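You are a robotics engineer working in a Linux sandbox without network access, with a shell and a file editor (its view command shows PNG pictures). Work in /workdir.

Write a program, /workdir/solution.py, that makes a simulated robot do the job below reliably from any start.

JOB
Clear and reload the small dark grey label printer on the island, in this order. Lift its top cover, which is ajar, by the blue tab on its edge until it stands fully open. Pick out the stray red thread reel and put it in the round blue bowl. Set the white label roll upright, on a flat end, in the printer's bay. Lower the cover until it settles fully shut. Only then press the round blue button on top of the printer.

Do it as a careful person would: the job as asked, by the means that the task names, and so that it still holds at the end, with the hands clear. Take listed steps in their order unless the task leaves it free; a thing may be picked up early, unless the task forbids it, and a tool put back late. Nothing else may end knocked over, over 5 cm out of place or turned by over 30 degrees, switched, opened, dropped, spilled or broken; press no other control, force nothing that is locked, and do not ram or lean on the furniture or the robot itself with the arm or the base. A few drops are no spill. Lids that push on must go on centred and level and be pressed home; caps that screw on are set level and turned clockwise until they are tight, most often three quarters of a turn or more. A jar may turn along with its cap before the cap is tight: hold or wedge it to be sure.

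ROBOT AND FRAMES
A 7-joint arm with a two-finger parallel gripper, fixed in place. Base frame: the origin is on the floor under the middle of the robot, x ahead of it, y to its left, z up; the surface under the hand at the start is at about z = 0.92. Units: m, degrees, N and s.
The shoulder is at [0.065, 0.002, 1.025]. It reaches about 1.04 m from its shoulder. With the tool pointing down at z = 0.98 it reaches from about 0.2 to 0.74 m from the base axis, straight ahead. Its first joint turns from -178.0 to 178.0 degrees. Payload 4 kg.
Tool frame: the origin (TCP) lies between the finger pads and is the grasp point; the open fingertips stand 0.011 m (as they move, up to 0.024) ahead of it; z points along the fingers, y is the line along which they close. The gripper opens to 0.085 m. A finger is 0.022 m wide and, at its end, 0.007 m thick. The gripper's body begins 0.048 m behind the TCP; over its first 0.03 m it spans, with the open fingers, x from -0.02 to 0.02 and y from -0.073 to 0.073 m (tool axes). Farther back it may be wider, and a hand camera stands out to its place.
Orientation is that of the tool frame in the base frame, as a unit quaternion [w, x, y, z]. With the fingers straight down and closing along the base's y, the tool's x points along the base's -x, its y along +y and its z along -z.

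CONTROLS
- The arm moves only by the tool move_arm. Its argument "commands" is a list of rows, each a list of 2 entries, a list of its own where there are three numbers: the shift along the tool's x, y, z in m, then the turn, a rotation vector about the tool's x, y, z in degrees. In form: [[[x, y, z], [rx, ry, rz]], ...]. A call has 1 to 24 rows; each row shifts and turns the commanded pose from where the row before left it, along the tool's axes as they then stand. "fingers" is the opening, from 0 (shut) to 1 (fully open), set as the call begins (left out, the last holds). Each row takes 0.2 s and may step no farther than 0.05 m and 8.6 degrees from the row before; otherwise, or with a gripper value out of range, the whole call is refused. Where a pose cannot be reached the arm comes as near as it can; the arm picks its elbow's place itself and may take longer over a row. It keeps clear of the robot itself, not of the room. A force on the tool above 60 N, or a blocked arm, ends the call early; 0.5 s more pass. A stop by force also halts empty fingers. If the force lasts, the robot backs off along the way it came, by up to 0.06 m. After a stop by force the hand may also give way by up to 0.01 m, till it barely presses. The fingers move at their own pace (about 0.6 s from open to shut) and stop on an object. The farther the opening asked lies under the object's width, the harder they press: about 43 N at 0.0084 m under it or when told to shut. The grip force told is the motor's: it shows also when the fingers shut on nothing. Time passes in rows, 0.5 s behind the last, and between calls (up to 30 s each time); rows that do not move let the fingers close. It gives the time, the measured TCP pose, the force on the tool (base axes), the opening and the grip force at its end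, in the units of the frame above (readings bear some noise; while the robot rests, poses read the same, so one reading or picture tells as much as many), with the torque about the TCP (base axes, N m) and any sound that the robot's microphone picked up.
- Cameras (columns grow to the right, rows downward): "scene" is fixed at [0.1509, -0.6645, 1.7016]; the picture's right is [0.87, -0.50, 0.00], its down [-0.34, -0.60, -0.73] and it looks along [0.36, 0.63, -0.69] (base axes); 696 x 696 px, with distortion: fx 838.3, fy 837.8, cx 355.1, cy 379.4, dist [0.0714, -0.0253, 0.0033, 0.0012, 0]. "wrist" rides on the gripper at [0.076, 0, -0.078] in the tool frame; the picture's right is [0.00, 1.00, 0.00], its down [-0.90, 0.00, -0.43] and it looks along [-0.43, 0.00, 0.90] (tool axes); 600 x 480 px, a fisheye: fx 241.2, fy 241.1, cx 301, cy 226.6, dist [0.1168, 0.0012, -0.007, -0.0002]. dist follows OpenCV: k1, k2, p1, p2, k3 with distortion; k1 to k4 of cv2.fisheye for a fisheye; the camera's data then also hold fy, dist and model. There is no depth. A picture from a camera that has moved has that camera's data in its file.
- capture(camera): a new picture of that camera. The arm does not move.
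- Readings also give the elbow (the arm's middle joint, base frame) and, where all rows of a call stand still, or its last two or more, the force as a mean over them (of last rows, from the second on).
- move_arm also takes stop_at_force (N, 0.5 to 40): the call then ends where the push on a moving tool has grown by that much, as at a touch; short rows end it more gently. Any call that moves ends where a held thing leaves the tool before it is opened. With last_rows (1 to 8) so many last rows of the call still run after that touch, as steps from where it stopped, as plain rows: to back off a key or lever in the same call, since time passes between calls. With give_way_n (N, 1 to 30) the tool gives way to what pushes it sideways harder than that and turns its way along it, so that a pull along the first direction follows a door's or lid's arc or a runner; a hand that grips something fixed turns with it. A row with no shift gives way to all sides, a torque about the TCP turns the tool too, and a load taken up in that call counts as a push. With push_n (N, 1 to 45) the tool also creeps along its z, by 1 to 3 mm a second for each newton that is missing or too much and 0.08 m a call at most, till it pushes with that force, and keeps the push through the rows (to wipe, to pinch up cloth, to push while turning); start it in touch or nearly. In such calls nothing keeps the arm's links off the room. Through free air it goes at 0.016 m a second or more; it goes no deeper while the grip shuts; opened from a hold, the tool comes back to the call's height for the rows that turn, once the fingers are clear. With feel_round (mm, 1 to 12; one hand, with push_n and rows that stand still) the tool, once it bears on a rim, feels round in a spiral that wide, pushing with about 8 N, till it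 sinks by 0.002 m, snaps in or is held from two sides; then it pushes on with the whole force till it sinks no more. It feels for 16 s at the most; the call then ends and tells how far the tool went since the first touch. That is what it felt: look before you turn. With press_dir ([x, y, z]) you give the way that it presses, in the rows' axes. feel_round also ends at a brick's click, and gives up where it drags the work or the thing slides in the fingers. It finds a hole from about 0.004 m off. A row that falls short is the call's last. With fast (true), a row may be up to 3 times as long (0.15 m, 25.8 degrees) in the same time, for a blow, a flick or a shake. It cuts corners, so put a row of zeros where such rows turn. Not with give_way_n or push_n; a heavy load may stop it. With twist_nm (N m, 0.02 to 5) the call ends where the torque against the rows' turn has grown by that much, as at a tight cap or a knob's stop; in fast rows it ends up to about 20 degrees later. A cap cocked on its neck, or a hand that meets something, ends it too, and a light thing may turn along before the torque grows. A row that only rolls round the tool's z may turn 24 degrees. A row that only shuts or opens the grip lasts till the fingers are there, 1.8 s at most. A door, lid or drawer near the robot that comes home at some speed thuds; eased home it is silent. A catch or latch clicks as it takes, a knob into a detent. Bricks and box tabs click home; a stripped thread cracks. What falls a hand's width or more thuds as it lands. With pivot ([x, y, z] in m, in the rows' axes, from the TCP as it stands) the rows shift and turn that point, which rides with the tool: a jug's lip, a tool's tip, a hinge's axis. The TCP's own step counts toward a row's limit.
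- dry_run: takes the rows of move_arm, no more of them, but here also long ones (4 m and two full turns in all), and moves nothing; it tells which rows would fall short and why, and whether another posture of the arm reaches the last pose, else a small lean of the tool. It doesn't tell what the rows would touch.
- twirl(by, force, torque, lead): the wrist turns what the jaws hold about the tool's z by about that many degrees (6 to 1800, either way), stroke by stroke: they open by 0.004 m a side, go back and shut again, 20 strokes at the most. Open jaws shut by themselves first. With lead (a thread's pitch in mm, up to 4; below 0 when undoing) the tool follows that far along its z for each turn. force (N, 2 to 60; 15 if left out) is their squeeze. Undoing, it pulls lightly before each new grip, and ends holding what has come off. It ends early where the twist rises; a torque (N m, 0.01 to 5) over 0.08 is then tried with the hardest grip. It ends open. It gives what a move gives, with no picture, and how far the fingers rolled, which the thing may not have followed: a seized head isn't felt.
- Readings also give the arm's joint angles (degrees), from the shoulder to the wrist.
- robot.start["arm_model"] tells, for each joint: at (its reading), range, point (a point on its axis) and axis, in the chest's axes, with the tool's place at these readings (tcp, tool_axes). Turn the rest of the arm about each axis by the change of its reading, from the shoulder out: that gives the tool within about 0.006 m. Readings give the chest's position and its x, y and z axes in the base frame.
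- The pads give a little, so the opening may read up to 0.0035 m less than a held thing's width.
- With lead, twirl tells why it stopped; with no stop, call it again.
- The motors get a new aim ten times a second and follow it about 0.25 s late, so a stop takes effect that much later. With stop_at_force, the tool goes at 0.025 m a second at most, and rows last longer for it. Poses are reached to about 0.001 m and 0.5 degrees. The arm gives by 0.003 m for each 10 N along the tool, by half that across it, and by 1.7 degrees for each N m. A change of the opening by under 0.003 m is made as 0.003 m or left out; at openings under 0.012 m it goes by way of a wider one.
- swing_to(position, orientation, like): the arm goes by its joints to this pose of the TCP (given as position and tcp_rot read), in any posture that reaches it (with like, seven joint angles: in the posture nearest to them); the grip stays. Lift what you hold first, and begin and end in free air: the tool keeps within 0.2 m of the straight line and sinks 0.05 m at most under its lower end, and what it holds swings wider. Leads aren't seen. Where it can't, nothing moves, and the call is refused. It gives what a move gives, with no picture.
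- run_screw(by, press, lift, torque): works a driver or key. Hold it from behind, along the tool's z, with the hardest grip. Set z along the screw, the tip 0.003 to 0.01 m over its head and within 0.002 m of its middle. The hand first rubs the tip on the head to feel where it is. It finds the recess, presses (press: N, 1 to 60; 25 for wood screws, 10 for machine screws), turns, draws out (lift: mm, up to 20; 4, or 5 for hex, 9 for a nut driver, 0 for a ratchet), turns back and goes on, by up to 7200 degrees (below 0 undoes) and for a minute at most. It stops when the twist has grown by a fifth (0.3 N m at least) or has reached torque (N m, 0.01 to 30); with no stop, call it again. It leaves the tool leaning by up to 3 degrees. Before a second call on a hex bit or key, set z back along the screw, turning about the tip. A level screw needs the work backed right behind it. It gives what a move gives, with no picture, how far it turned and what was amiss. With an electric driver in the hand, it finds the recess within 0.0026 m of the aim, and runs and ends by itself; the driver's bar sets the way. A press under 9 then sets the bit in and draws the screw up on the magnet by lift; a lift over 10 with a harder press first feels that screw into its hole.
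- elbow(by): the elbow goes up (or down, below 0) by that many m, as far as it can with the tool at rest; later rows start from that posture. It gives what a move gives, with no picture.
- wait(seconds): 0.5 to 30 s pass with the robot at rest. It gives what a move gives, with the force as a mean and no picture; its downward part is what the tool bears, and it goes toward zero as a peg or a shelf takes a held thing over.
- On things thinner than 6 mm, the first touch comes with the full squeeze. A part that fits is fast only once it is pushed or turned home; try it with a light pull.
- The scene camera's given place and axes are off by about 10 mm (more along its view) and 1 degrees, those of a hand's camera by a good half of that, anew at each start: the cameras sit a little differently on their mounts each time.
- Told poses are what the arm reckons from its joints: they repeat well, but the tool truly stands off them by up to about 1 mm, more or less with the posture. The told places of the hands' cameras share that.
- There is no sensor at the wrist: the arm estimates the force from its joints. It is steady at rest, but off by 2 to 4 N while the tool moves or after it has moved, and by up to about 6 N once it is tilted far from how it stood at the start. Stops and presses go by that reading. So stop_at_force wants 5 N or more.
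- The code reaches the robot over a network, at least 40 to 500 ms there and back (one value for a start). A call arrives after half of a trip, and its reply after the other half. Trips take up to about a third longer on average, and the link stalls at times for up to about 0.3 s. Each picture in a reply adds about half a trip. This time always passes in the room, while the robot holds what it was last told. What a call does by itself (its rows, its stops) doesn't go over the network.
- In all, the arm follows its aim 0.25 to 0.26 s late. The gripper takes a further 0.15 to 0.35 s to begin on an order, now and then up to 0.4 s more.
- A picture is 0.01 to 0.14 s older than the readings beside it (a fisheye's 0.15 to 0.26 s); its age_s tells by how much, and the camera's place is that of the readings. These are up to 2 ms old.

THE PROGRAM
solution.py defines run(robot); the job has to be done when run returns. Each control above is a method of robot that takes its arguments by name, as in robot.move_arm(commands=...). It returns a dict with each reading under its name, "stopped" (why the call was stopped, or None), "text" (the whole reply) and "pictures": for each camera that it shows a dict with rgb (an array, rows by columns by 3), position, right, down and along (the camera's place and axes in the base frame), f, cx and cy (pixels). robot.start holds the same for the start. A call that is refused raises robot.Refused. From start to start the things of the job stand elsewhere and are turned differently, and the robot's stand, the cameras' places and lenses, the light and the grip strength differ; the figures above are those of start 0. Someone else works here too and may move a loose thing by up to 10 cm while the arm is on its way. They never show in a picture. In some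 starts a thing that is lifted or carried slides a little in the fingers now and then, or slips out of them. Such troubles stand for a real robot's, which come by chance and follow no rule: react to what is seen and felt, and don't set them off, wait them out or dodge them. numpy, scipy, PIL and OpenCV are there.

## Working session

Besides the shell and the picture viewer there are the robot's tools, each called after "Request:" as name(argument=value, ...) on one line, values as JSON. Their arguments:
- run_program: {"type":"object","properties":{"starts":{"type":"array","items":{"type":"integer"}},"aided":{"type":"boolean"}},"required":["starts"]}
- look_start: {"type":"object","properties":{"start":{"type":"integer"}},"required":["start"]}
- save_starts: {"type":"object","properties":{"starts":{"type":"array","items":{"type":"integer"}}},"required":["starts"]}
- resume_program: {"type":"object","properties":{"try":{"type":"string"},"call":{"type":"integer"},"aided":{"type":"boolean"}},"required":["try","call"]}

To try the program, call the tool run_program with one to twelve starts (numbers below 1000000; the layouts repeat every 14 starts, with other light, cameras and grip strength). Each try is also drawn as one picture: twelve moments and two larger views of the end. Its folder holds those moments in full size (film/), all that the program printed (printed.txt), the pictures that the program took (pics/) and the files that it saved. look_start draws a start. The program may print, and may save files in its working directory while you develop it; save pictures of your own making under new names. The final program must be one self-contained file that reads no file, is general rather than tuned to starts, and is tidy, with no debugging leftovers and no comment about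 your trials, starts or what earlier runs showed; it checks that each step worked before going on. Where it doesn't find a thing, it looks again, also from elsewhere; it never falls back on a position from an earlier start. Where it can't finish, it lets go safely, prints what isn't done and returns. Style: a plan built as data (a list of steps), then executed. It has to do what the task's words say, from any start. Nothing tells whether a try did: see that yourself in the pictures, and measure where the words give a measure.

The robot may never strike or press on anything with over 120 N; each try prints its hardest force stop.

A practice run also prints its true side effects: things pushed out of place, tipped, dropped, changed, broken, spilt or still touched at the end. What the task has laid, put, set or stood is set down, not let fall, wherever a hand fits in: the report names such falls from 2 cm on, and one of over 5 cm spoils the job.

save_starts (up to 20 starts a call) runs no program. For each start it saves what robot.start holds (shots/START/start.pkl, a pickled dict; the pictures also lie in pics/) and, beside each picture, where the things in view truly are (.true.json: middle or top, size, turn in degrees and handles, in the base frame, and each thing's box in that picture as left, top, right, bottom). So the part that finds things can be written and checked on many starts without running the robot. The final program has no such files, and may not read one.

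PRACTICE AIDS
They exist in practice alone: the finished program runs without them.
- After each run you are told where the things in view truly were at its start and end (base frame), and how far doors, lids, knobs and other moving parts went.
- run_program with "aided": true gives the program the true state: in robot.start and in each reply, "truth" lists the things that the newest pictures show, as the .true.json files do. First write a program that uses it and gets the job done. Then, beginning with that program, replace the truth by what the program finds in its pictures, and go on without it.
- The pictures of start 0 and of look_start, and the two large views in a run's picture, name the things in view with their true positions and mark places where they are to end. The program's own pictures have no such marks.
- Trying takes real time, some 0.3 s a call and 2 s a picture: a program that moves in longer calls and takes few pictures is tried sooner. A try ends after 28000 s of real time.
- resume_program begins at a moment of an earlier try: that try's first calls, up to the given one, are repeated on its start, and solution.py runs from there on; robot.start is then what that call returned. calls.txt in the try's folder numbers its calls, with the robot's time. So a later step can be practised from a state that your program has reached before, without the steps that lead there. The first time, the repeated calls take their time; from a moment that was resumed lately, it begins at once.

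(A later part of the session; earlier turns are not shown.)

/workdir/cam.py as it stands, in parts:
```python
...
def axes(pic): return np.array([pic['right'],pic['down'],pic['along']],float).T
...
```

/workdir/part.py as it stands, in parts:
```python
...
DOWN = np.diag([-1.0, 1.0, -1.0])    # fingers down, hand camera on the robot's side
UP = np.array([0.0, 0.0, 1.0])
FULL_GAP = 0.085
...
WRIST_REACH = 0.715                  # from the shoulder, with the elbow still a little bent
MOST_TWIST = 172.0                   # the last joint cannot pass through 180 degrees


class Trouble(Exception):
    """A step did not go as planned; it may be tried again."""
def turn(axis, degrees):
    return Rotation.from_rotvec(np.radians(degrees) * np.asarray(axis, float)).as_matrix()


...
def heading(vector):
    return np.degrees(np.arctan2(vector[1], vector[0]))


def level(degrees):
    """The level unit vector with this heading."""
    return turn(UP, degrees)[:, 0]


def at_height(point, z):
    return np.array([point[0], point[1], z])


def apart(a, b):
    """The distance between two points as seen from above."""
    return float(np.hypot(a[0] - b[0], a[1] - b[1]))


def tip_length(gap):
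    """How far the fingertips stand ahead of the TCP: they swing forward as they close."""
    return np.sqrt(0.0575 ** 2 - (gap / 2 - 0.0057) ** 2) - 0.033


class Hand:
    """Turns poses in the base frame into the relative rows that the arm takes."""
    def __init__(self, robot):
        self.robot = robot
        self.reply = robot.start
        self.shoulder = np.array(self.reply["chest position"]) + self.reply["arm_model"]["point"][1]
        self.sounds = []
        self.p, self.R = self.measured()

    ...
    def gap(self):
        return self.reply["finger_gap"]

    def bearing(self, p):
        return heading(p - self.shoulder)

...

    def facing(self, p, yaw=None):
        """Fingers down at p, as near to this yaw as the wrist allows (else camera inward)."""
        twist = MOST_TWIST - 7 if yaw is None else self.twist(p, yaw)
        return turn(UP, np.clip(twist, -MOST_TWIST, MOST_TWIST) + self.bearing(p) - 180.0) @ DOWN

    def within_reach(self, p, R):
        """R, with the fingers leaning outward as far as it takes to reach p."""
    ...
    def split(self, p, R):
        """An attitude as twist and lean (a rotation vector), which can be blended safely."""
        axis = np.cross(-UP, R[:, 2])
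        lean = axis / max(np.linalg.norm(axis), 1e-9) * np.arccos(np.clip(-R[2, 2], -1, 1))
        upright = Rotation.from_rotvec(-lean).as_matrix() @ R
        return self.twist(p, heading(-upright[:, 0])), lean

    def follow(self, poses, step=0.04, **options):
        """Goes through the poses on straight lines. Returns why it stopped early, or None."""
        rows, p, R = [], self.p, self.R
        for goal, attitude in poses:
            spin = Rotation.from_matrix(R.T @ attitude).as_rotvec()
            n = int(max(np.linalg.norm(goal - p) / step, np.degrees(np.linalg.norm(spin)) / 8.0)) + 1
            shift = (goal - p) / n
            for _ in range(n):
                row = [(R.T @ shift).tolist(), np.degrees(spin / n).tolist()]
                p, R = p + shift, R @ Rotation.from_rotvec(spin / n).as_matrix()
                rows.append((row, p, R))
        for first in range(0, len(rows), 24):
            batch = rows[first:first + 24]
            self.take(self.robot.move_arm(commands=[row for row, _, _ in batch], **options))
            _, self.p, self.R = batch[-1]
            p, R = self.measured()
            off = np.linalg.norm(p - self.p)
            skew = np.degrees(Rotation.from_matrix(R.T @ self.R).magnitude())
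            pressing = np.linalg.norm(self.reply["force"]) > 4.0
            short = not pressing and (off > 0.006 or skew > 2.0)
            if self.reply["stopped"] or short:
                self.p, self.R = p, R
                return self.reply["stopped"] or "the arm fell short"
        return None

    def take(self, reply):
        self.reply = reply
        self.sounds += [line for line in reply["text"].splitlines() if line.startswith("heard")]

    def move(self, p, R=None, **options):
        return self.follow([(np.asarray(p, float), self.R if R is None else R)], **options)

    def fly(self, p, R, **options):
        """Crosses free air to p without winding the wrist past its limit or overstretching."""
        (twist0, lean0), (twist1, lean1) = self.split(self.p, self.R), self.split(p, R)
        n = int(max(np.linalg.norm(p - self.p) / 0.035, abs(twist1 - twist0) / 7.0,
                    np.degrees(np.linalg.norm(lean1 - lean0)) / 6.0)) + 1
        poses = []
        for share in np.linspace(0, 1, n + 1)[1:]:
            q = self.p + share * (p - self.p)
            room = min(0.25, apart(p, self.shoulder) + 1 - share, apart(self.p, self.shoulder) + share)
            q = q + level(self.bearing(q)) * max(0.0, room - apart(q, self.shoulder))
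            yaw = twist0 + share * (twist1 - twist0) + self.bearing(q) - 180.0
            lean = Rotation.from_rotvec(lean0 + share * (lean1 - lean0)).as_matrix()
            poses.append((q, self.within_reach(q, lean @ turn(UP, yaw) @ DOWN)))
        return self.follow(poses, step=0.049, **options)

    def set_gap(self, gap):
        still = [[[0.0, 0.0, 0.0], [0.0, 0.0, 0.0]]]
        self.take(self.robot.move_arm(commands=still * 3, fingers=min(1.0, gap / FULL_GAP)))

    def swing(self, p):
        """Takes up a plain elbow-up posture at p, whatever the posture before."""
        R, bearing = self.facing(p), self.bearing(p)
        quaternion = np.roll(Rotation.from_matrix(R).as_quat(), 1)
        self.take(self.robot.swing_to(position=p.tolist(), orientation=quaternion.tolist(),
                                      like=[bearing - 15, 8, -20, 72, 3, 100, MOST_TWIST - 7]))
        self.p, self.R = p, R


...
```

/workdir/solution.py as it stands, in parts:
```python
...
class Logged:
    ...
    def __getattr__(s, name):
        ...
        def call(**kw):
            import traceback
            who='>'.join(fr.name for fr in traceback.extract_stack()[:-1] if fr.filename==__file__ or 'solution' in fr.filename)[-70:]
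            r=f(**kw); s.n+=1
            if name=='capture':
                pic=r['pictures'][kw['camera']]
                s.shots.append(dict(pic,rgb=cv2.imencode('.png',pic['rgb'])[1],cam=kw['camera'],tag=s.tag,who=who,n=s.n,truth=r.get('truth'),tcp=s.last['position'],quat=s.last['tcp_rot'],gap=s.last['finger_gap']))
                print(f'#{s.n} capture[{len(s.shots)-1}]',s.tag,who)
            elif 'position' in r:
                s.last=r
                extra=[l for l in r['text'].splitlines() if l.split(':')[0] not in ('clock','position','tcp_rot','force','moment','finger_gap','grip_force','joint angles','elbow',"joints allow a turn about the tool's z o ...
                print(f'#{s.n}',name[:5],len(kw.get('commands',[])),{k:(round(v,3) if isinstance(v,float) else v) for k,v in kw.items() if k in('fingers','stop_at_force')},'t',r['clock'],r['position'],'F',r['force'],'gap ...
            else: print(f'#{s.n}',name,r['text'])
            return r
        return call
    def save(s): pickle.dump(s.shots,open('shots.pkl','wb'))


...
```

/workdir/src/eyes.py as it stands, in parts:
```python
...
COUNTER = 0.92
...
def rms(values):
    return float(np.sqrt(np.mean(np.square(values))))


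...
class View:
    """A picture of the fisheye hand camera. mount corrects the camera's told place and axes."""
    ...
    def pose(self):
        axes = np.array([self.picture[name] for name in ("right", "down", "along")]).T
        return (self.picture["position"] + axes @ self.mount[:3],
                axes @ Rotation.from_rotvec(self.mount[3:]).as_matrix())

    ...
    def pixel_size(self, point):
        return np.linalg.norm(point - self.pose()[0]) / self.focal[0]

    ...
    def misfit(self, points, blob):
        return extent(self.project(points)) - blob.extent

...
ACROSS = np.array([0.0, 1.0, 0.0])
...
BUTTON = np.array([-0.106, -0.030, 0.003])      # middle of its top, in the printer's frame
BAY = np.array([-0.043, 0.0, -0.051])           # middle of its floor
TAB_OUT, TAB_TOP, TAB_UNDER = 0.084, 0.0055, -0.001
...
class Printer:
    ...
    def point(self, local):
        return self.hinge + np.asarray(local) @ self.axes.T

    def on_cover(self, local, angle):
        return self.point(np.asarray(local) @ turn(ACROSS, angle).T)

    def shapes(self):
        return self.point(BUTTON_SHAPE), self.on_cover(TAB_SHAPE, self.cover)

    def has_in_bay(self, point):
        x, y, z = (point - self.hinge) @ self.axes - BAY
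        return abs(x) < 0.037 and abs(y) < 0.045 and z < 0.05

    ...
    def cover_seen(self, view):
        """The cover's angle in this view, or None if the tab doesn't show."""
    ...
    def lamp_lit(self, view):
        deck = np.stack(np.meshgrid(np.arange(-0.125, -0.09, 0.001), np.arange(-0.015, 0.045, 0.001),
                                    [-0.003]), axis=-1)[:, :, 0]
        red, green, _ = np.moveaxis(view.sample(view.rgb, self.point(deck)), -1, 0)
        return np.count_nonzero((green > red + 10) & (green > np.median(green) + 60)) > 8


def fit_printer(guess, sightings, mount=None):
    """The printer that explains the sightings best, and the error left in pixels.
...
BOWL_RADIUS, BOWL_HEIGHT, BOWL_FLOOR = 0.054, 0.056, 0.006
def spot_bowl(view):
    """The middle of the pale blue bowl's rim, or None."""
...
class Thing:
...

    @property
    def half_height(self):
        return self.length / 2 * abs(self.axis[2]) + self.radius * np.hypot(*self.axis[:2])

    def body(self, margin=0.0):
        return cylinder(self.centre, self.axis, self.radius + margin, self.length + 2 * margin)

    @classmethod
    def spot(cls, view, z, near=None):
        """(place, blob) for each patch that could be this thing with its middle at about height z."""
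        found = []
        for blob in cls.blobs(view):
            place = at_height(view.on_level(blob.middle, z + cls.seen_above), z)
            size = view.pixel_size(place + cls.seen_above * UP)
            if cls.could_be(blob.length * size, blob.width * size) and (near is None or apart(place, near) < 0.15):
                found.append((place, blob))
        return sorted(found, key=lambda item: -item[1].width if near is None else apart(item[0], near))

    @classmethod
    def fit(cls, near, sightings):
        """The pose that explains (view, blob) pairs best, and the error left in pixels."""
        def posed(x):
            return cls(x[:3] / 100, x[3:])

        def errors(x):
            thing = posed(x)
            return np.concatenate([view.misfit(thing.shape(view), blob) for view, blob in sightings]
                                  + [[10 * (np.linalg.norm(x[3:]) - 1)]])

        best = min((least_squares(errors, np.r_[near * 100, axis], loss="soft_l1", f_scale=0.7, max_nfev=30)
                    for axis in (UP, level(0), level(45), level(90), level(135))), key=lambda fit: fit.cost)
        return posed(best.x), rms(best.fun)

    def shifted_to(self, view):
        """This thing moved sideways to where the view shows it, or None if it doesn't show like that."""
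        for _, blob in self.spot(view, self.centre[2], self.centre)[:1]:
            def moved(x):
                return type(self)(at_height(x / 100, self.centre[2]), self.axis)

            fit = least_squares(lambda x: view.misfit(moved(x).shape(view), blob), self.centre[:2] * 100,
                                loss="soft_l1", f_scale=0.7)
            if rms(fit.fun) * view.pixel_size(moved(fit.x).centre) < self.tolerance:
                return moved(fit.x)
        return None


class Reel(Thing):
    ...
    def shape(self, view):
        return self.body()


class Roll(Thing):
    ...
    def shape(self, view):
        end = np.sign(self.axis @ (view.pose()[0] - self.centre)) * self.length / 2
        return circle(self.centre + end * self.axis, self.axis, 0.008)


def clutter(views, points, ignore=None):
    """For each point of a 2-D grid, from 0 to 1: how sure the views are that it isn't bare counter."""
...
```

```bash
cd /workdir; python - <<'E'
import re
s=open('src/hand.py').read()
s=s.replace('''    def fly(self, p, R, **options):
        """Crosses free air to p without winding the wrist past its limit or overstretching."""
        (twist0, lean0), (twist1, lean1) = self.split(self.p, self.R), self.split(p, R)
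        n = int(max(np.linalg.norm(p - self.p) / 0.035, abs(twist1 - twist0) / 7.0,''','''    def fly(self, p, R, step=0.035, **options):
        """Crosses free air to p without winding the wrist past its limit or overstretching."""
        (twist0, lean0), (twist1, lean1) = self.split(self.p, self.R), self.split(p, R)
        n = int(max(np.linalg.norm(p - self.p) / step, abs(twist1 - twist0) / 7.0,''')
s=s.replace('''    def facing(self, p, yaw=None):
        """Fingers down at p, as near to this yaw as the wrist allows (else camera inward)."""
        twist = MOST_TWIST - 7 if yaw is None else self.twist(p, yaw)
        return turn(UP, np.clip(twist, -MOST_TWIST, MOST_TWIST) + self.bearing(p) - 180.0) @ DOWN
''','''    def twisted(self, p, twist=CAMERA_INWARD):
        """Fingers down at p, with the last joint at about this angle."""
        return turn(UP, twist + self.bearing(p) - 180.0) @ DOWN

    def facing(self, p, yaw):
        """Fingers down at p, as near to this yaw as the wrist allows."""
        return self.twisted(p, np.clip(self.twist(p, yaw), -MOST_TWIST, MOST_TWIST))
''')
s=s.replace('''MOST_TWIST = 172.0                   # the last joint cannot pass through 180 degrees
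''','''MOST_TWIST = 172.0                   # the last joint cannot pass through 180 degrees
CAMERA_INWARD = 165.0                # the twist that puts the hand camera on the robot's side
''')
s=s.replace("R, bearing = self.facing(p), self.bearing(p)","R, bearing = self.twisted(p), self.bearing(p)").replace("MOST_TWIST - 7]","CAMERA_INWARD]")
open('src/hand.py','w').write(s)

s=open('src/eyes.py').read()
old=s[s.index('    @classmethod\n    def fit(cls, near'):s.index('    def shifted_to')]
new='''    @classmethod
    def fit(cls, near, sightings):
        """The pose, standing or lying, that explains (view, blob) pairs best, and its error in metres."""
        def posed(x):
            return cls(x[:3] / 100, level(10 * x[3]) if len(x) > 3 else UP)

        def errors(x):
            thing = posed(x)
            return np.concatenate([view.misfit(thing.shape(view), blob) for view, blob in sightings])

        fits = [least_squares(errors, np.r_[near * 100, start], loss="soft_l1", f_scale=0.7, max_nfev=30)
                for start in ([], [0.0], [4.5], [9.0], [13.5])]
        best = min(fits, key=lambda fit: fit.cost * (1.0 if len(fit.x) == 3 else 1.5))
        thing = posed(best.x)
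        return thing, rms(best.fun) * sightings[0][0].pixel_size(thing.centre)

'''
s=s.replace(old,new)
open('src/eyes.py','w').write(s)
E
cat > src/job.py <<'E'


# ---------------------------------------------------------------- the job

CARRY, OVER_COVER, HOVER, LOOKOUT = 1.08, 1.14, 1.12, 1.2       # heights of the TCP
LOOKOUTS = [(10, 0.36), (-30, 0.42), (-65, 0.36), (45, 0.36), (-45, 0.55), (-10, 0.52), (25, 0.52)]
PRINTER_VIEWS = [((-0.075, 0.0, 0.1), 0), ((-0.05, 0.03, 0.1), -50), ((-0.085, -0.03, 0.1), -110)]
CAGE = 0.02                          # the gap in which the tab rides loosely between the fingertips
FULLY_OPEN = 110.0
SQUEEZE = 0.009                      # how far under a thing's width the fingers are told to close
PUSHES = (13, 25, 40)                # N; a catch or key is pressed no harder than it takes


class Job:
    """What the robot knows about the things, and the actions and checks that the plan is made of."""

    def __init__(self, robot):
        self.robot, self.hand = robot, Hand(robot)
        self.mount = np.zeros(6)
        self.printer = self.bowl = self.held = None
        self.last_seen = {}
        self.latched = self.clicked = False

    # -- getting about

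    def holding(self):
        return (self.held is not None and self.hand.reply["grip_force"] > 8
                and self.hand.gap > 2 * self.held.radius - SQUEEZE + 0.003)

    def expect(self, stop):
        """Raises Trouble if a move was cut short or what the hand carried is gone."""
        if self.held is not None:
            self.last_seen[type(self.held)] = self.hand.p
            if not self.holding():
                raise Trouble(f"the {self.held.name} slipped out of the fingers")
        if stop:
            raise Trouble(stop)

    def clear_height(self, a, b):
        if self.printer is None:
            return OVER_COVER
        edge = self.printer.on_cover([[-TAB_OUT, y, 0.0] for y in (-0.05, 0.0, 0.05)], self.printer.cover)
        near = min(apart(point, on_way) for point in edge for on_way in np.linspace(a, b, 30)) < 0.06
        return OVER_COVER if near and self.printer.cover > 35 else CARRY

    def rise(self, z):
        hand = self.hand
        if hand.p[2] < z - 0.002:
            self.expect(hand.fly(at_height(hand.p, z), hand.R, step=0.02))

    def travel(self, p, R, gap=None):
        """Rises, crosses over what stands on the counter, and comes down to p."""
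        hand = self.hand
        height = self.clear_height(hand.p, p)
        self.rise(height)
        fingers = {} if gap is None else {"fingers": gap / FULL_GAP}
        self.expect(hand.fly(at_height(p, max(p[2], height)), R, **fingers))
        if p[2] < height:
            self.expect(hand.fly(p, R, step=0.025))

    def feel_down(self, p, force, step=0.004):
        """Goes down to p or to the first touch that is felt twice. Returns the height reached."""
        hand = self.hand
        for _ in range(4):
            before = hand.p[2]
            stop = hand.move(p, hand.within_reach(p, hand.R), step=step, stop_at_force=force)
            self.expect(None)
            if not stop or hand.p[2] < p[2] + 0.014 or before - hand.p[2] < 0.003:
                break
        return hand.p[2]

    def press(self, point):
        """Presses down on point with shut fingers, harder each time, until it clicks."""
        hand, top = self.hand, point + tip_length(0.0) * UP
        heard = len(hand.sounds)
        for force in PUSHES:
            hand.move(top - 0.018 * UP, step=0.002, stop_at_force=force)
            if any("click" in sound for sound in hand.sounds[heard:]):
                return True
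        return False

    # -- looking

    def look(self):
        self.hand.take(self.robot.wait(seconds=0.5))
        return View(self.robot.capture(camera="wrist")["pictures"]["wrist"], self.mount)

    def look_from(self, p, R):
        self.travel(p, R, None if self.held else FULL_GAP)
        return self.look()

    def views(self, hint=None):
        """Pictures from over the hint, if there is one, and then from all round, nearest first."""
        hand = self.hand
        if hint is not None:
            yield self.look_from(at_height(hint, HOVER), hand.twisted(hint))
        places = [at_height(hand.shoulder + reach * level(bearing), LOOKOUT) for bearing, reach in LOOKOUTS]
        while places:
            places.sort(key=lambda place: -apart(place, hand.p))
            p = places.pop()
            yield self.look_from(p, hand.twisted(p))

    def find_printer(self):
        """Spots the printer, then measures it and the camera's seat from several sides."""
        hand, self.printer = self.hand, None
        printer = next(filter(None, map(spot_printer, self.views())), None)
        if printer is None:
            raise Trouble("the printer is not in sight")
        self.printer, sightings, error = printer, [], np.inf
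        for offset, yaw in PRINTER_VIEWS + [(None, None)]:
            if offset is None:
                p, R = self.beside_tab(0.05)
                view = self.look_from(p - 0.02 * self.printer.axes[:, 1], R)
            else:
                p = self.printer.point(offset)
                p[2] = max(p[2], self.printer.shapes()[1][:, 2].max() + 0.05)
                view = self.look_from(p, hand.facing(p, self.printer.yaw + yaw))
            sightings += self.printer.sightings(view, 0.008 if sightings else 0.02)
            if {part for _, part, _ in sightings} == {0, 1}:
                self.printer, error = fit_printer(self.printer, sightings, self.mount)
        print("fit", self.printer.hinge, self.printer.yaw, self.printer.cover, len(sightings), error, self.mount)  # DEV
        if len(sightings) < 6 or error > 1.2:
            self.printer, self.mount[:] = None, 0.0
            raise Trouble("the pictures of the printer don't agree")

    def confirm_printer(self, view):
        if not any(part == 0 for _, part, _ in self.printer.sightings(view, 0.004)):
            self.printer = None
            raise Trouble("the printer is not where it was")

    def cover_angle(self):
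        """Measures the cover's angle from the side, where the tab shows against the counter."""
        hand, printer = self.hand, self.printer
        for offset, yaw in (((-0.02, -0.04, 0.135), -90), ((-0.12, -0.04, 0.135), -70)):
            p = printer.point(offset)
            view = self.look_from(p, hand.facing(p, printer.yaw + yaw))
            angle = printer.cover_seen(view)
            print("cover", angle)  # DEV
            if angle is not None:
                self.confirm_printer(view)
                printer.cover = angle
                return angle
        self.printer = None
        raise Trouble("the cover's tab is not in sight")

    def find_bowl(self):
        for view in self.views(self.bowl):
            bowl = spot_bowl(view)
            if bowl is not None and apart(bowl, self.hand.p) > 0.05:
                bowl = spot_bowl(self.look_from(at_height(bowl, HOVER), self.hand.twisted(bowl)))
            if bowl is not None:
                print("bowl", bowl)  # DEV
                self.bowl = bowl
                return
        raise Trouble("the bowl is not in sight")

    def measure(self, kind, near):
        """The reel or roll near this place as two pictures show it, and those pictures."""
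        hand, sightings = self.hand, []
        p = at_height(near, HOVER)
        for twist in (CAMERA_INWARD, CAMERA_INWARD - 90):
            view = self.look_from(p, hand.twisted(p, twist))
            found = kind.spot(view, near[2], near)
            if not found:
                return None, []
            near, blob = found[0]
            sightings.append((view, blob))
        thing, error = kind.fit(near, sightings)
        print("measure", kind.name, thing.centre, thing.axis, error)  # DEV
        if error > kind.tolerance:
            return None, []
        in_bay = self.printer.has_in_bay(thing.centre)
        resting = (self.printer.point(BAY)[2] if in_bay else COUNTER) + thing.half_height
        if thing.centre[2] < resting + 0.008:
            thing.centre[2] = resting
        self.last_seen[kind] = thing.centre
        return thing, [view for view, _ in sightings]

    def find(self, kind):
        """Looks for the reel or roll where it was last seen, and then all round."""
        hint, z = self.last_seen.get(kind), COUNTER + kind.length / 2
        if hint is not None:
            thing, views = self.measure(kind, at_height(hint, z))
            if thing is not None:
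                return thing, views
        for view in self.views():
            for place, _ in kind.spot(view, z)[:2]:
                if apart(place, self.hand.shoulder) < 0.8:
                    thing, views = self.measure(kind, place)
                    if thing is not None:
                        return thing, views
        raise Trouble(f"the {kind.name} is not in sight")

    # -- the cover

    def at_cover(self, angle, finger, out, above):
        """The pose with a fingertip (-1 the lower, 1 the upper, 0 between them) at a place on the cover."""
        printer = self.printer
        pitch = np.interp(angle, [25, FULLY_OPEN], [55, 84])
        R = printer.axes @ turn(ACROSS, pitch - 90) @ turn(UP, -90) @ DOWN
        upward = printer.axes @ turn(ACROSS, pitch) @ UP
        tip = printer.on_cover([-out, 0.0, above], angle)
        return tip - finger * CAGE / 2 * upward - tip_length(CAGE) * R[:, 2], R

    def beside_tab(self, back):
        """The pose with the tab between the fingertips, drawn back from there by this much."""
        angle = self.printer.cover
        pitch = np.interp(angle, [25, FULLY_OPEN], [55, 84])
        p, R = self.at_cover(angle, 0, 0.078, 0.001 - 0.002 * (pitch - angle) / 30)
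        return p + back * self.printer.axes @ turn(ACROSS, max(angle, pitch)) @ [-1.0, 0.0, 0.0], R

    def swing_cover(self, to, finger, above):
        """Takes the tab loosely between the fingertips and leads it along its arc with one of them."""
        hand, start = self.hand, self.printer.cover
        self.travel(*self.beside_tab(0.035), gap=CAGE)
        self.confirm_printer(self.look())
        self.expect(hand.move(*self.beside_tab(0.0), step=0.004, stop_at_force=8))
        arc = [self.at_cover(angle, finger, 0.082, above) for angle in np.linspace(start, to, 22)]
        self.printer.cover = max(start, to)
        hand.follow(arc, step=0.01, stop_at_force=25)

    def open_cover(self):
        self.swing_cover(FULLY_OPEN + 2, -1, TAB_UNDER)
        self.printer.cover = FULLY_OPEN
        self.hand.move(*self.beside_tab(0.0), step=0.001)
        self.hand.move(*self.beside_tab(0.035), step=0.01)

    def cover_is_open(self):
        return self.cover_angle() > FULLY_OPEN - 5

    def shut_cover(self):
        hand, printer = self.hand, self.printer
        if self.cover_angle() > 22:
            self.swing_cover(15, 1, TAB_TOP - 0.001)
            hand.move(hand.p - 0.04 * hand.R[:, 2] + 0.003 * UP, step=0.01)
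            if self.cover_angle() > 22:
                raise Trouble("the cover didn't come down")
        tab = printer.point([-TAB_OUT + 0.003, 0.0, TAB_TOP])
        self.travel(tab + 0.07 * UP, hand.facing(tab, printer.yaw), gap=0.0)
        self.latched = self.press(tab)
        print("latched", self.latched, hand.p - tab)  # DEV

    def cover_is_shut(self):
        return self.cover_angle() < (6.0 if self.latched else 2.0)

    # -- the reel and the roll

    def grip_attitude(self, thing, views):
        """Fingers down round the thing, closing along a line where there is room for them."""
        hand, centre = self.hand, thing.centre
        if self.printer.has_in_bay(centre):
            return hand.facing(centre, self.printer.yaw)
        if not thing.upright:
            return hand.twisted(centre, (hand.twist(centre, heading(thing.axis)) + 10) % 180 - 10)
        span = np.arange(thing.radius + 0.008, thing.radius + 0.04, 0.003)
        under_fingers = np.stack(np.meshgrid(np.arange(-0.015, 0.016, 0.003), np.r_[span, -span], [0.0]), axis=-1)

        def crowding(twist):
            points = centre + under_fingers[:, :, 0] @ hand.twisted(centre, twist).T
            return (np.mean([clutter(views, points + rise * UP, thing.body(0.004)) for rise in (-0.01, 0.01, 0.03)])
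                    + 0.0003 * (CAMERA_INWARD - twist))

        print("crowding", [round(float(crowding(t)), 2) for t in np.arange(CAMERA_INWARD, -15, -15)])  # DEV
        return hand.twisted(centre, min(np.arange(CAMERA_INWARD, -15, -15), key=crowding))

    def pick(self, thing, R):
        """Grips the thing round its middle and lifts it."""
        hand, width = self.hand, 2 * thing.radius
        R = hand.within_reach(thing.centre + 0.02 * UP, R)
        to_tips = tip_length(width) * R[:, 2]
        self.travel(thing.centre - to_tips + 0.05 * UP, R, gap=width + 0.024)
        seen = thing.shifted_to(self.look())
        if seen is None or apart(seen.centre, thing.centre) > 0.012:
            raise Trouble(f"the {thing.name} is not where it was")
        print("pick", seen.centre)  # DEV
        p = seen.centre - to_tips
        self.expect(hand.move(at_height(p, hand.p[2])))
        if self.feel_down(p, 8, step=0.005) > p[2] + 0.006:
            raise Trouble(f"the fingers met something on the way down to the {thing.name}")
        hand.set_gap(width - SQUEEZE)
        self.held = seen
        if not self.holding() or hand.gap > width + 0.004:
            raise Trouble(f"the fingers didn't get a good hold of the {thing.name}")
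        self.grip_R = hand.R
        self.rise(CARRY)

    def carry(self, floor, R, clearance):
        """Brings the held thing over floor, standing as it stood, with the hand turned like R."""
        R = turn(UP, heading(R[:, 1]) - heading(self.grip_R[:, 1])) @ self.grip_R
        centre = floor + (self.held.half_height + clearance) * UP
        R = self.hand.within_reach(centre + 0.02 * UP, R)
        self.travel(centre - tip_length(2 * self.held.radius) * R[:, 2], R)

    def set_down(self, clearance):
        """Lowers the held thing until it bears on what lies this far under it, and lets go."""
        hand = self.hand
        due = hand.p - clearance * UP
        reached = self.feel_down(due - 0.01 * UP, 6)
        print("set_down", reached - due[2], hand.reply["force"])  # DEV
        if reached > due[2] + 0.02:
            raise Trouble(f"the {self.held.name} met something on the way down")
        self.let_go()

    def let_go(self):
        width, self.held = 2 * self.held.radius, None
        self.hand.set_gap(width + 0.01)
        self.hand.fly(self.hand.p + 0.045 * UP, self.hand.R, step=0.01)

    def reel_to_bowl(self):
        hand = self.hand
        self.last_seen.setdefault(Reel, self.printer.point(BAY))
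        self.find_bowl()
        reel, views = self.find(Reel)
        if apart(reel.centre, self.bowl) < BOWL_RADIUS:
            return
        R = self.grip_attitude(reel, views)
        self.pick(reel, turn(R[:, 1], -12) @ R)
        for _ in range(4):
            self.carry(at_height(self.bowl, COUNTER + BOWL_FLOOR), hand.twisted(self.bowl), 0.075)
            aimed, seen = self.bowl, spot_bowl(self.look())
            print("bowl held", seen)  # DEV
            if seen is None:
                self.find_bowl()
            elif apart(seen, aimed) > 0.005:
                self.bowl = seen
            else:
                return self.set_down(0.075)
        raise Trouble("the bowl is not where it was")

    def reel_in_bowl(self):
        self.find_bowl()
        places = Reel.spot(self.look(), COUNTER + BOWL_FLOOR + Reel.length / 2, self.bowl)
        return any(apart(place, self.bowl) < BOWL_RADIUS - Reel.radius for place, _ in places)

    def roll_to_bay(self):
        hand, printer = self.hand, self.printer
        roll, views = self.find(Roll)
        if not roll.upright:
            raise Trouble("the roll is lying")
        if printer.has_in_bay(roll.centre):
            return
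        self.pick(roll, self.grip_attitude(roll, views))
        floor = printer.point(BAY)
        self.carry(floor, hand.facing(floor, printer.yaw), 0.075)
        self.confirm_printer(self.look())
        self.set_down(0.075)

    def roll_in_bay(self):
        roll, _ = self.measure(Roll, self.printer.point(BAY) + Roll.length / 2 * UP)
        return (roll is not None and roll.upright and self.printer.has_in_bay(roll.centre)
                and roll.centre[2] < self.printer.point(BAY)[2] + roll.half_height + 0.008)

    # -- the button

    def press_button(self):
        hand, button = self.hand, self.printer.point(BUTTON)
        self.travel(button + 0.04 * UP, hand.facing(button, self.printer.yaw), gap=0.0)
        self.clicked = self.press(button)
        print("clicked", self.clicked, hand.p - button)  # DEV

    def button_was_pressed(self):
        p = self.printer.point((-0.08, 0.0, 0.1))
        lit = self.printer.lamp_lit(self.look_from(p, self.hand.facing(p, self.printer.yaw)))
        print("lit", lit)  # DEV
        return lit or self.clicked

    # -- when a step goes wrong

    def withdraw(self):
        """Leaves the hand empty and clear: what it still holds goes back to where it came from."""
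        hand = self.hand
        try:
            if self.holding() and apart(hand.p, self.held.centre) > 0.02:
                self.carry(self.held.centre - self.held.half_height * UP, self.grip_R, 0.075)
            if self.holding():
                self.feel_down(at_height(hand.p, self.held.centre[2] + 0.01), 6)
        except Trouble as trouble:
            print(f"While putting a thing back: {trouble}.")
        if self.held is not None:
            self.let_go()
        elif hand.p[2] < LOOKOUT - 0.03:
            hand.move(hand.p - 0.03 * hand.R[:, 2], step=0.01)
        hand.fly(at_height(hand.p, max(hand.p[2], OVER_COVER)), hand.R, step=0.02)

    def carry_out(self, step):
        """Does a step and checks it, afresh after any trouble. Returns whether it is done."""
        for _ in range(step.tries):
            try:
                if self.printer is None:
                    self.find_printer()
                step.act(self)
                if step.check(self):
                    return True
                print(f"Trying to {step.what}: the check doesn't show it done.")
            except (Trouble, self.robot.Refused) as trouble:
                print(f"Trying to {step.what}: {trouble}.")
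            self.withdraw()
        return False


Step = namedtuple("Step", "what act check tries")

PLAN = [
    Step("lift the cover fully open", Job.open_cover, Job.cover_is_open, tries=4),
    Step("put the reel in the bowl", Job.reel_to_bowl, Job.reel_in_bowl, tries=7),
    Step("stand the roll in the bay", Job.roll_to_bay, Job.roll_in_bay, tries=7),
    Step("lower the cover until it is shut", Job.shut_cover, Job.cover_is_shut, tries=4),
    Step("press the button", Job.press_button, Job.button_was_pressed, tries=3),
]


def run(robot):
    job = Job(robot)
    job.hand.swing(at_height(job.hand.shoulder + 0.36 * level(10), LOOKOUT))
    for done, step in enumerate(PLAN):
        if not job.carry_out(step):
            print("Not done: " + "; ".join(left.what for left in PLAN[done:]) + ".")
            break
    job.withdraw()
E
cat > src/head.py <<'E'
"""Clears and reloads the label printer, finding everything with the hand camera.

The job is the list PLAN at the end of this file. Each step has an action and a check, and is
tried afresh when the check fails or something moves, slips or is in the way.
"""

from collections import namedtuple

import cv2
import numpy as np
from scipy.optimize import least_squares
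from scipy.spatial.transform import Rotation
E
cat > src/logger.py <<'E'


import pickle, traceback, builtins
np.set_printoptions(precision=4, suppress=True, linewidth=200)
LOG=open('log.txt','w')
def print(*a):
    builtins.print('   >>',*a,file=LOG,flush=True)
    if str(a[0])[:1].isupper(): builtins.print(*a)
class Logged:
    def __init__(s, robot):
        s.robot=robot; s.start=robot.start; s.Refused=robot.Refused; s.shots=[]; s.last=robot.start; s.n=0
    def __getattr__(s, name):
        f=getattr(s.robot,name)
        def call(**kw):
            names=[fr.name for fr in traceback.extract_stack()[:-1]]
            who='>'.join(n for n in names[len(names)-names[::-1].index('run'):] if n not in ('real_run','carry_out','follow','look','look_from'))[-60:]
            r=f(**kw); s.n+=1
            w=lambda *a: builtins.print(*a,file=LOG,flush=True)
            if name=='capture':
                pic=r['pictures'][kw['camera']]
                s.shots.append(dict(pic,rgb=cv2.imencode('.png',pic['rgb'])[1],cam=kw['camera'],tag=who,n=s.n,truth=r.get('truth'),tcp=s.last['position'],quat=s.last['tcp_rot'],gap=s.last['finger_gap']))
                w(f'#{s.n} capture[{len(s.shots)-1}]',who)
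            elif 'position' in r:
                s.last=r
                if name=='wait': return r
                extra=[l[:60] for l in r['text'].splitlines() if l.split(':')[0] not in ('mean force','clock','position','tcp_rot','force','moment','finger_gap','grip_force','joint angles','elbow',"joints allow a turn about the tool's z of",'chest position','chest axes')]
                w(f'#{s.n}',who,len(kw.get('commands',[])),*[f'{k[0]}={v:.2f}' for k,v in kw.items() if k in('fingers','stop_at_force')],'t',r['clock'],r['position'],'F',r['force'],'gap',r['finger_gap'],r['grip_force'],'q',[round(x) for x in r['joint angles']],' | '.join(extra))
            else: w(f'#{s.n}',name,r['text'])
            return r
        return call
    def save(s): pickle.dump(s.shots,open('shots.pkl','wb'))
real_run=run
def run(robot):
    robot=Logged(robot)
    try: real_run(robot)
    finally: robot.save()
E
cat > build.sh <<'E'
#!/bin/bash
cd /workdir
cat src/head.py src/hand.py src/eyes.py src/job.py > part.py
if [ "$1" = final ]; then grep -v '# DEV$' part.py > solution.py; else cat part.py ${1:+src/$1.py} src/logger.py > solution.py; fi
python -m py_compile solution.py
E
chmod +x build.sh; ./build.sh
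```

```text
(no output)
```

Request:
run_program(starts=[0,8], aided=true)

```text
start 0: the program ran to its end; ended at 205 s after 139 calls; force stops 0; side effects: none; picture: runs/007_start0/film.png
truly, at the start (base frame, m): printer lid middle [0.562, 0.09, 1.001], turned to 25.0 degrees (shut 0.0, open 110.0); red thread reel middle [0.557, 0.09, 0.952], turned 0.0 degrees; dessert coupe middle [0.55, -0.37, 0.948], turned 0.0 degrees; label roll middle [0.212, -0.228, 0.94], turned -171.0 degrees; print button middle [0.494, 0.06, 0.984], slid to -0.0 (shut 0.0, open 0.003); ejector knob middle [0.55, -0.056, 0.978], turned to 0.0 degrees (shut 0.0, open 360.0); label printer middle [0.49, 0.09, 0.95], turned -90.0 degrees; ice maker module middle [0.55, -0.17, 0.945], turned 90.0 degrees; right module screw middle [0.58, -0.222, 0.977], turned to -0.0 degrees (shut 0.0, open 1080.0); module cover middle [0.554, -0.255, 0.972], turned to -0.0 degrees (shut 0.0, open 120.0); left module screw middle [0.58, -0.288, 0.977], turned to -0.0 degrees (shut 0.0, open 1080.0); label printer cord middle [0.661, 0.185, 0.928]; battery charger middle [0.55, 0.32, 0.94], turned -90.0 degrees; steel polish cap middle [0.77, -0.15, 1.142], turned -90.0 degrees; new water filter middle [0.77, 0.02, 1.005], turned 0.0 degrees; new water filter middle [0.77, -0.05, 1.005], turned 0.0 degrees
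truly, at the end (base frame, m): printer lid middle [0.558, 0.09, 0.983], turned to -0.0 degrees (shut 0.0, open 110.0); red thread reel middle [0.548, -0.37, 0.946], turned -52.0 degrees; dessert coupe middle [0.55, -0.37, 0.948], turned 0.0 degrees; print button middle [0.494, 0.06, 0.984], slid to -0.0 (shut 0.0, open 0.003); label printer middle [0.49, 0.09, 0.95], turned -90.0 degrees; ejector knob middle [0.55, -0.056, 0.978], turned to 0.0 degrees (shut 0.0, open 360.0); label printer cord middle [0.661, 0.185, 0.928]; label printer plug middle [0.728, 0.22, 0.99], turned -90.0 degrees; new water filter middle [0.77, 0.09, 1.005], turned 0.0 degrees; new water filter middle [0.77, 0.02, 1.005], turned 0.0 degrees; battery charger middle [0.55, 0.32, 0.94], turned -90.0 degrees; new water filter middle [0.77, -0.05, 1.005], turned 0.0 degrees; battery charger plug middle [0.728, 0.325, 0.99], turned -90.0 degrees; ice maker module middle [0.55, -0.17, 0.945], turned 90.0 degrees; steel polish cap middle [0.77, -0.15, 1.142], turned -90.0 degrees; battery charger cord middle [0.677, 0.329, 0.93]
truly, parts that move: printer lid turns from 0 (shut) to 110 (open) degrees: 25 at the start, -0 to 110 on the way, -0 at the end; print button slides from 0 (shut) to 3 (open) mm: -0 at the start, -0 to 2.4 on the way, -0 at the end; ejector knob turns from 0 (shut) to 360 (open) degrees: 0 at the start, 0 to 0 on the way, 0 at the end; right module screw turns from 0 (shut) to 1080 (open) degrees: -0 at the start, -0 to -0 on the way, -0 at the end; module cover turns from 0 (shut) to 120 (open) degrees: -0 at the start, -0 to -0 on the way, -0 at the end; left module screw turns from 0 (shut) to 1080 (open) degrees: -0 at the start, -0 to -0 on the way, -0 at the end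; top island storage drawer slides from 0 (shut) to 455 (open) mm: 0 at the start, 0 to 0 on the way, 0 at the end

start 8: the program ran to its end; ended at 240 s after 148 calls; force stops 0; side effects: none; picture: runs/007_start8/film.png
truly, at the start (base frame, m): printer lid middle [0.612, 0.04, 1.001], turned to 25.0 degrees (shut 0.0, open 110.0); red thread reel middle [0.607, 0.04, 0.952], turned 0.0 degrees; dessert coupe middle [0.6, -0.42, 0.948], turned 0.0 degrees; label roll middle [0.494, -0.305, 0.94], turned -163.0 degrees; printer roll bay top [0.607, 0.04, 0.932], turned -90.0 degrees; print button middle [0.544, 0.01, 0.984], slid to -0.0 (shut 0.0, open 0.003); module cover middle [0.604, -0.305, 0.972], turned to -0.0 degrees (shut 0.0, open 120.0); spare flare nut middle [0.329, -0.535, 0.932], turned -14.0 degrees; spare flare nut middle [0.361, -0.535, 0.932], turned 1.0 degrees; spare flare nut middle [0.392, -0.535, 0.932], turned -10.0 degrees; ejector knob middle [0.6, -0.106, 0.978], turned to 0.0 degrees (shut 0.0, open 360.0); ice maker module middle [0.6, -0.22, 0.945], turned 90.0 degrees; right module screw middle [0.63, -0.272, 0.977], turned to -0.0 degrees (shut 0.0, open 1080.0); spare flare nut middle [0.331, -0.565, 0.932], turned 12.0 degrees; left module screw middle [0.63, -0.338, 0.977], turned to -0.0 degrees (shut 0.0, open 1080.0); spare flare nut middle [0.361, -0.566, 0.932], turned -8.0 degrees
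truly, at the end (base frame, m): printer lid middle [0.608, 0.04, 0.983], turned to -0.0 degrees (shut 0.0, open 110.0); red thread reel middle [0.598, -0.417, 0.946], turned -46.0 degrees; dessert coupe middle [0.6, -0.42, 0.948], turned 0.0 degrees; print button middle [0.544, 0.01, 0.984], slid to -0.0 (shut 0.0, open 0.003); label printer middle [0.54, 0.04, 0.95], turned -90.0 degrees; ejector knob middle [0.6, -0.106, 0.978], turned to 0.0 degrees (shut 0.0, open 360.0); label printer cord middle [0.711, 0.135, 0.928]; label printer plug middle [0.778, 0.17, 0.99], turned -90.0 degrees; new water filter middle [0.82, 0.04, 1.005], turned 0.0 degrees; new water filter middle [0.82, -0.03, 1.005], turned 0.0 degrees; battery charger middle [0.6, 0.27, 0.94], turned -90.0 degrees; new water filter middle [0.82, -0.1, 1.005], turned 0.0 degrees; battery charger plug middle [0.778, 0.275, 0.99], turned -90.0 degrees; steel polish cap middle [0.82, -0.2, 1.142], turned -90.0 degrees; ice maker module middle [0.6, -0.22, 0.945], turned 90.0 degrees; battery charger cord middle [0.727, 0.279, 0.93]
truly, parts that move: printer lid turns from 0 (shut) to 110 (open) degrees: 25 at the start, -0 to 110 on the way, -0 at the end; print button slides from 0 (shut) to 3 (open) mm: -0 at the start, -0 to 2.4 on the way, -0 at the end; module cover turns from 0 (shut) to 120 (open) degrees: -0 at the start, -0 to -0 on the way, -0 at the end; ejector knob turns from 0 (shut) to 360 (open) degrees: 0 at the start, 0 to 0 on the way, 0 at the end; right module screw turns from 0 (shut) to 1080 (open) degrees: -0 at the start, -0 to -0 on the way, -0 at the end; left module screw turns from 0 (shut) to 1080 (open) degrees: -0 at the start, -0 to -0 on the way, -0 at the end
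Trying to stand the roll in the bay: the roll is not where it was.
```

```bash
cd /workdir; grep -v capture runs/007_start8/log.txt | sed -e 's/ q \[.*\] / /' | cut -c1-190 | grep -E ">>|stopped|heard|set_gap|feel"; grep ">>" runs/007_start0/log.txt | cut -c1-200
```

```text
   >> fit [0.6498 0.039  0.9825] -0.004350310513928245 25.403077814943913 8 0.30418289478969135 [-0.0027 -0.0004  0.005  -0.0022  0.0027 -0.0024]
   >> cover 109.25
   >> bowl [ 0.5983 -0.4197  0.976 ]
   >> measure reel [0.6066 0.0391 0.9539] [0. 0. 1.] 0.0005478923383801536
   >> pick [0.6083 0.0389 0.9515]
#50 reel_to_bowl>pick>feel_down>move 10 s=8.00 t 85.1 [0.6046, 0.0393, 0.9756] F [0.8, 1.1, -0.3] gap 0.052 0.0 
#51 reel_to_bowl>pick>set_gap 3 f=0.22 t 87.3 [0.6046, 0.0395, 0.9758] F [0.8, 1.3, -0.2] gap 0.0281 40.2 
   >> bowl held [ 0.598  -0.4199  0.976 ]
#57 reel_to_bowl>set_down>feel_down>move 22 s=6.00 t 100.5 [0.596, -0.4157, 0.9697] F [0.5, 1.0, -0.4] gap 0.0275 39.9 stopped in row 22: the force on the tool changed by as much 
   >> set_down 0.0003244212143511671 [0.5, 1.0, -0.4]
#58 reel_to_bowl>set_down>let_go>set_gap 3 f=0.45 t 102.1 [0.5961, -0.4158, 0.9697] F [0.8, 0.9, -0.9] gap 0.0384 0.0 
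   >> bowl [ 0.5981 -0.4196  0.976 ]
   >> measure roll [ 0.4935 -0.3061  0.9373] [0. 0. 1.] 0.0006817724661188224
   >> crowding [0.02, 0.06, 0.08, 0.08, 0.09, 0.06, 0.03, 0.03, 0.04, 0.04, 0.04, 0.05]
   >> Trying to stand the roll in the bay: the roll is not where it was.
   >> measure roll [ 0.4088 -0.3589  0.9361] [0. 0. 1.] 0.0007771198019378717
   >> crowding [0.0, 0.0, 0.01, 0.01, 0.02, 0.02, 0.03, 0.03, 0.04, 0.04, 0.04, 0.05]
   >> pick [ 0.4091 -0.3573  0.94  ]
#92 roll_to_bay>pick>feel_down>move 11 s=8.00 t 148.6 [0.4099, -0.3573, 0.9622] F [0.0, -0.2, -0.6] gap 0.0683 0.0 
#93 roll_to_bay>pick>set_gap 3 f=0.41 t 151.0 [0.4099, -0.3572, 0.9622] F [-0.1, -0.3, -0.4] gap 0.0428 39.1 
#99 roll_to_bay>set_down>feel_down>move 22 s=6.00 t 163.9 [0.608, 0.0383, 0.9742] F [-0.1, 1.9, -0.5] gap 0.0428 39.1 stopped in row 22: the force on the tool changed by as much 
   >> set_down 0.0005828976923405449 [-0.1, 1.9, -0.5]
#100 roll_to_bay>set_down>let_go>set_gap 3 f=0.64 t 165.5 [0.6086, 0.0393, 0.9743] F [0.0, 1.7, -0.2] gap 0.0544 0.1 
   >> measure roll [0.6081 0.039  0.9497] [0. 0. 1.] 0.0004828315210670285
   >> cover 109.25
   >> cover None
   >> cover 14.25
#134 shut_cover>press>move 24 s=13.00 t 217.2 [0.569, 0.04, 1.0126] F [-1.3, 0.3, 5.5] gap 0.0 30.7 heard: click
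#135 shut_cover>press>move 8 s=13.00 t 219.0 [0.5688, 0.0399, 1.0127] F [0.0, 0.7, 1.1] gap 0.0 30.8 stopped in row 6: the force on the tool changed by as much a
   >> latched True [-0.      0.0009  0.0247]
   >> cover 0.75
#142 press_button>press>move 17 s=13.00 t 232.9 [0.5441, 0.0089, 1.0083] F [0.5, 1.1, 2.3] gap 0.0 30.7 heard: click | stopped in row 14: the force on the tool changed by as much 
   >> clicked True [ 0.0003 -0.0001  0.0228]
   >> lit True
   >> fit [0.5995 0.09   0.9831] -0.034794483115499174 25.096588562095302 8 0.34724440301771525 [-0.0031 -0.0015 -0.0151 -0.0038 -0.0041 -0.0011]
   >> cover 108.5
   >> bowl [ 0.5493 -0.3693  0.976 ]
   >> measure reel [0.5562 0.0898 0.9543] [0. 0. 1.] 0.00045589327277181416
   >> pick [0.558  0.0899 0.9521]
   >> bowl held [ 0.5488 -0.3694  0.976 ]
   >> set_down 0.001224421214351179 [0.8, -1.7, 3.0]
   >> bowl [ 0.5494 -0.3693  0.976 ]
   >> measure roll [ 0.2119 -0.2291  0.9371] [0. 0. 1.] 0.0010468820379410106
   >> crowding [0.03, 0.05, 0.06, 0.04, 0.02, 0.02, 0.03, 0.03, 0.04, 0.04, 0.04, 0.06]
   >> pick [ 0.212  -0.2283  0.94  ]
   >> set_down -0.0002413276756638716 [1.2, -2.0, 4.0]
   >> measure roll [0.5562 0.0895 0.9498] [0. 0. 1.] 0.0008864992167181436
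   >> cover 108.75
   >> cover None
   >> cover 14.25
   >> latched True [-0.0013 -0.      0.0247]
   >> cover 0.5
   >> clicked True [0.0002 0.0002 0.0226]
   >> lit True
```

View /workdir/runs/007_start8/film.png

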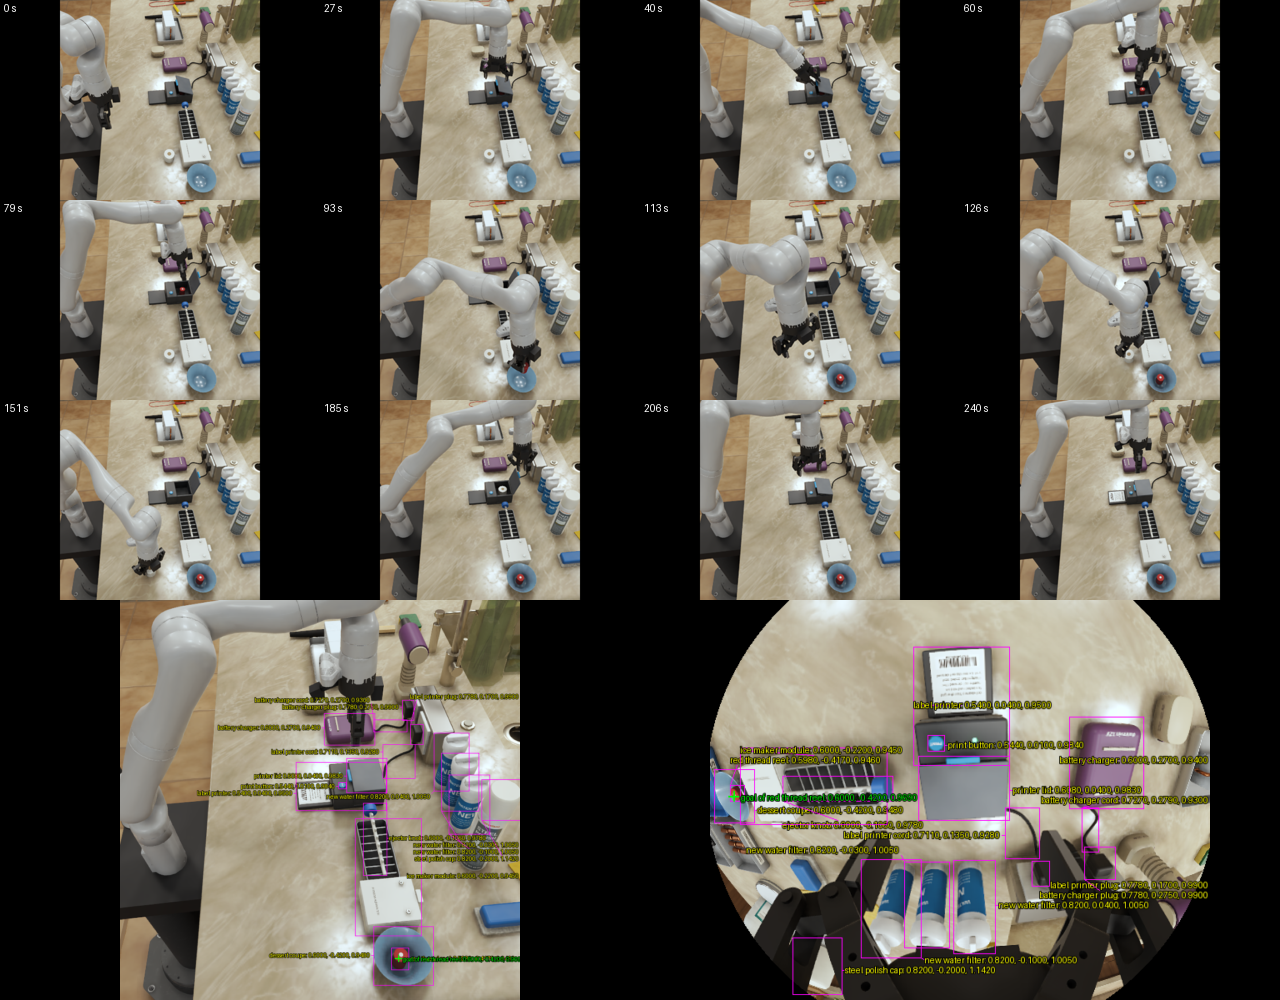

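```bash
cd /workdir; python - <<'E'
s=open('src/job.py').read()
s=s.replace('''        for offset, yaw in (((-0.02, -0.04, 0.135), -90), ((-0.12, -0.04, 0.135), -70)):
            p = printer.point(offset)
''','''        expected = -TAB_OUT * np.cos(np.radians(printer.cover))
        for x, yaw in ((0.7 * expected - 0.025, -90), (-0.03, -90), (-0.12, -70)):
            p = printer.point((x, -0.04, 0.135))
''')
s=s.replace('''            hand.move(hand.p - 0.04 * hand.R[:, 2] + 0.003 * UP, step=0.01)
''','''            hand.move(hand.p - 0.04 * hand.R[:, 2] + 0.003 * UP, step=0.01)
            printer.cover = 15.0
''')
s=s.replace('''        self.printer.cover = max(start, to)
        hand.follow(arc''','''        hand.follow(arc''')
s=s.replace('''    def press(self, point):''','''    def press(self, point, step):''').replace("hand.move(top - 0.018 * UP, step=0.002, stop_at_force=force)","hand.move(top - 0.018 * UP, step=step, stop_at_force=force)")
s=s.replace("self.press(tab)","self.press(tab, step=0.003)").replace("self.press(button)","self.press(button, step=0.002)")
open('src/job.py','w').write(s)
E
./build.sh
cat > summ.py <<'E'
import sys,glob,re
for d in sorted(glob.glob(f'runs/{sys.argv[1]}_*'),key=lambda d:int(d.split('start')[1])):
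    L=open(d+'/log.txt').read().splitlines()
    g=lambda k:[l.split(k,1)[1].strip() for l in L if l.startswith('   >> '+k)]
    fit=[f.split(']')[1].split()[:4] for f in g('fit')]
    print(d[5:],'fit',[(round(float(f[0]),1),round(float(f[1]),1),f[2],round(float(f[3]),2)) for f in fit],'cov',' '.join(g('cover')),'down',[round(float(x.split()[0])*1000,1) for x in g('set_down')],
      'err',[round(float(x.split()[-1])*1000,1) for x in g('measure')],[x[0] for x in g('latched')+g('clicked')+g('lit')],'push',sum('press>move' in l for l in L))
    for l in L:
        if 'left the tool' in l or 'thud' in l or 'fell' in l or ('stopped' in l and not re.search('set_down|press>',l)): print('     ',re.sub(r' q \[.*?\]','',l)[:200])
E
```

```text
(no output)
```

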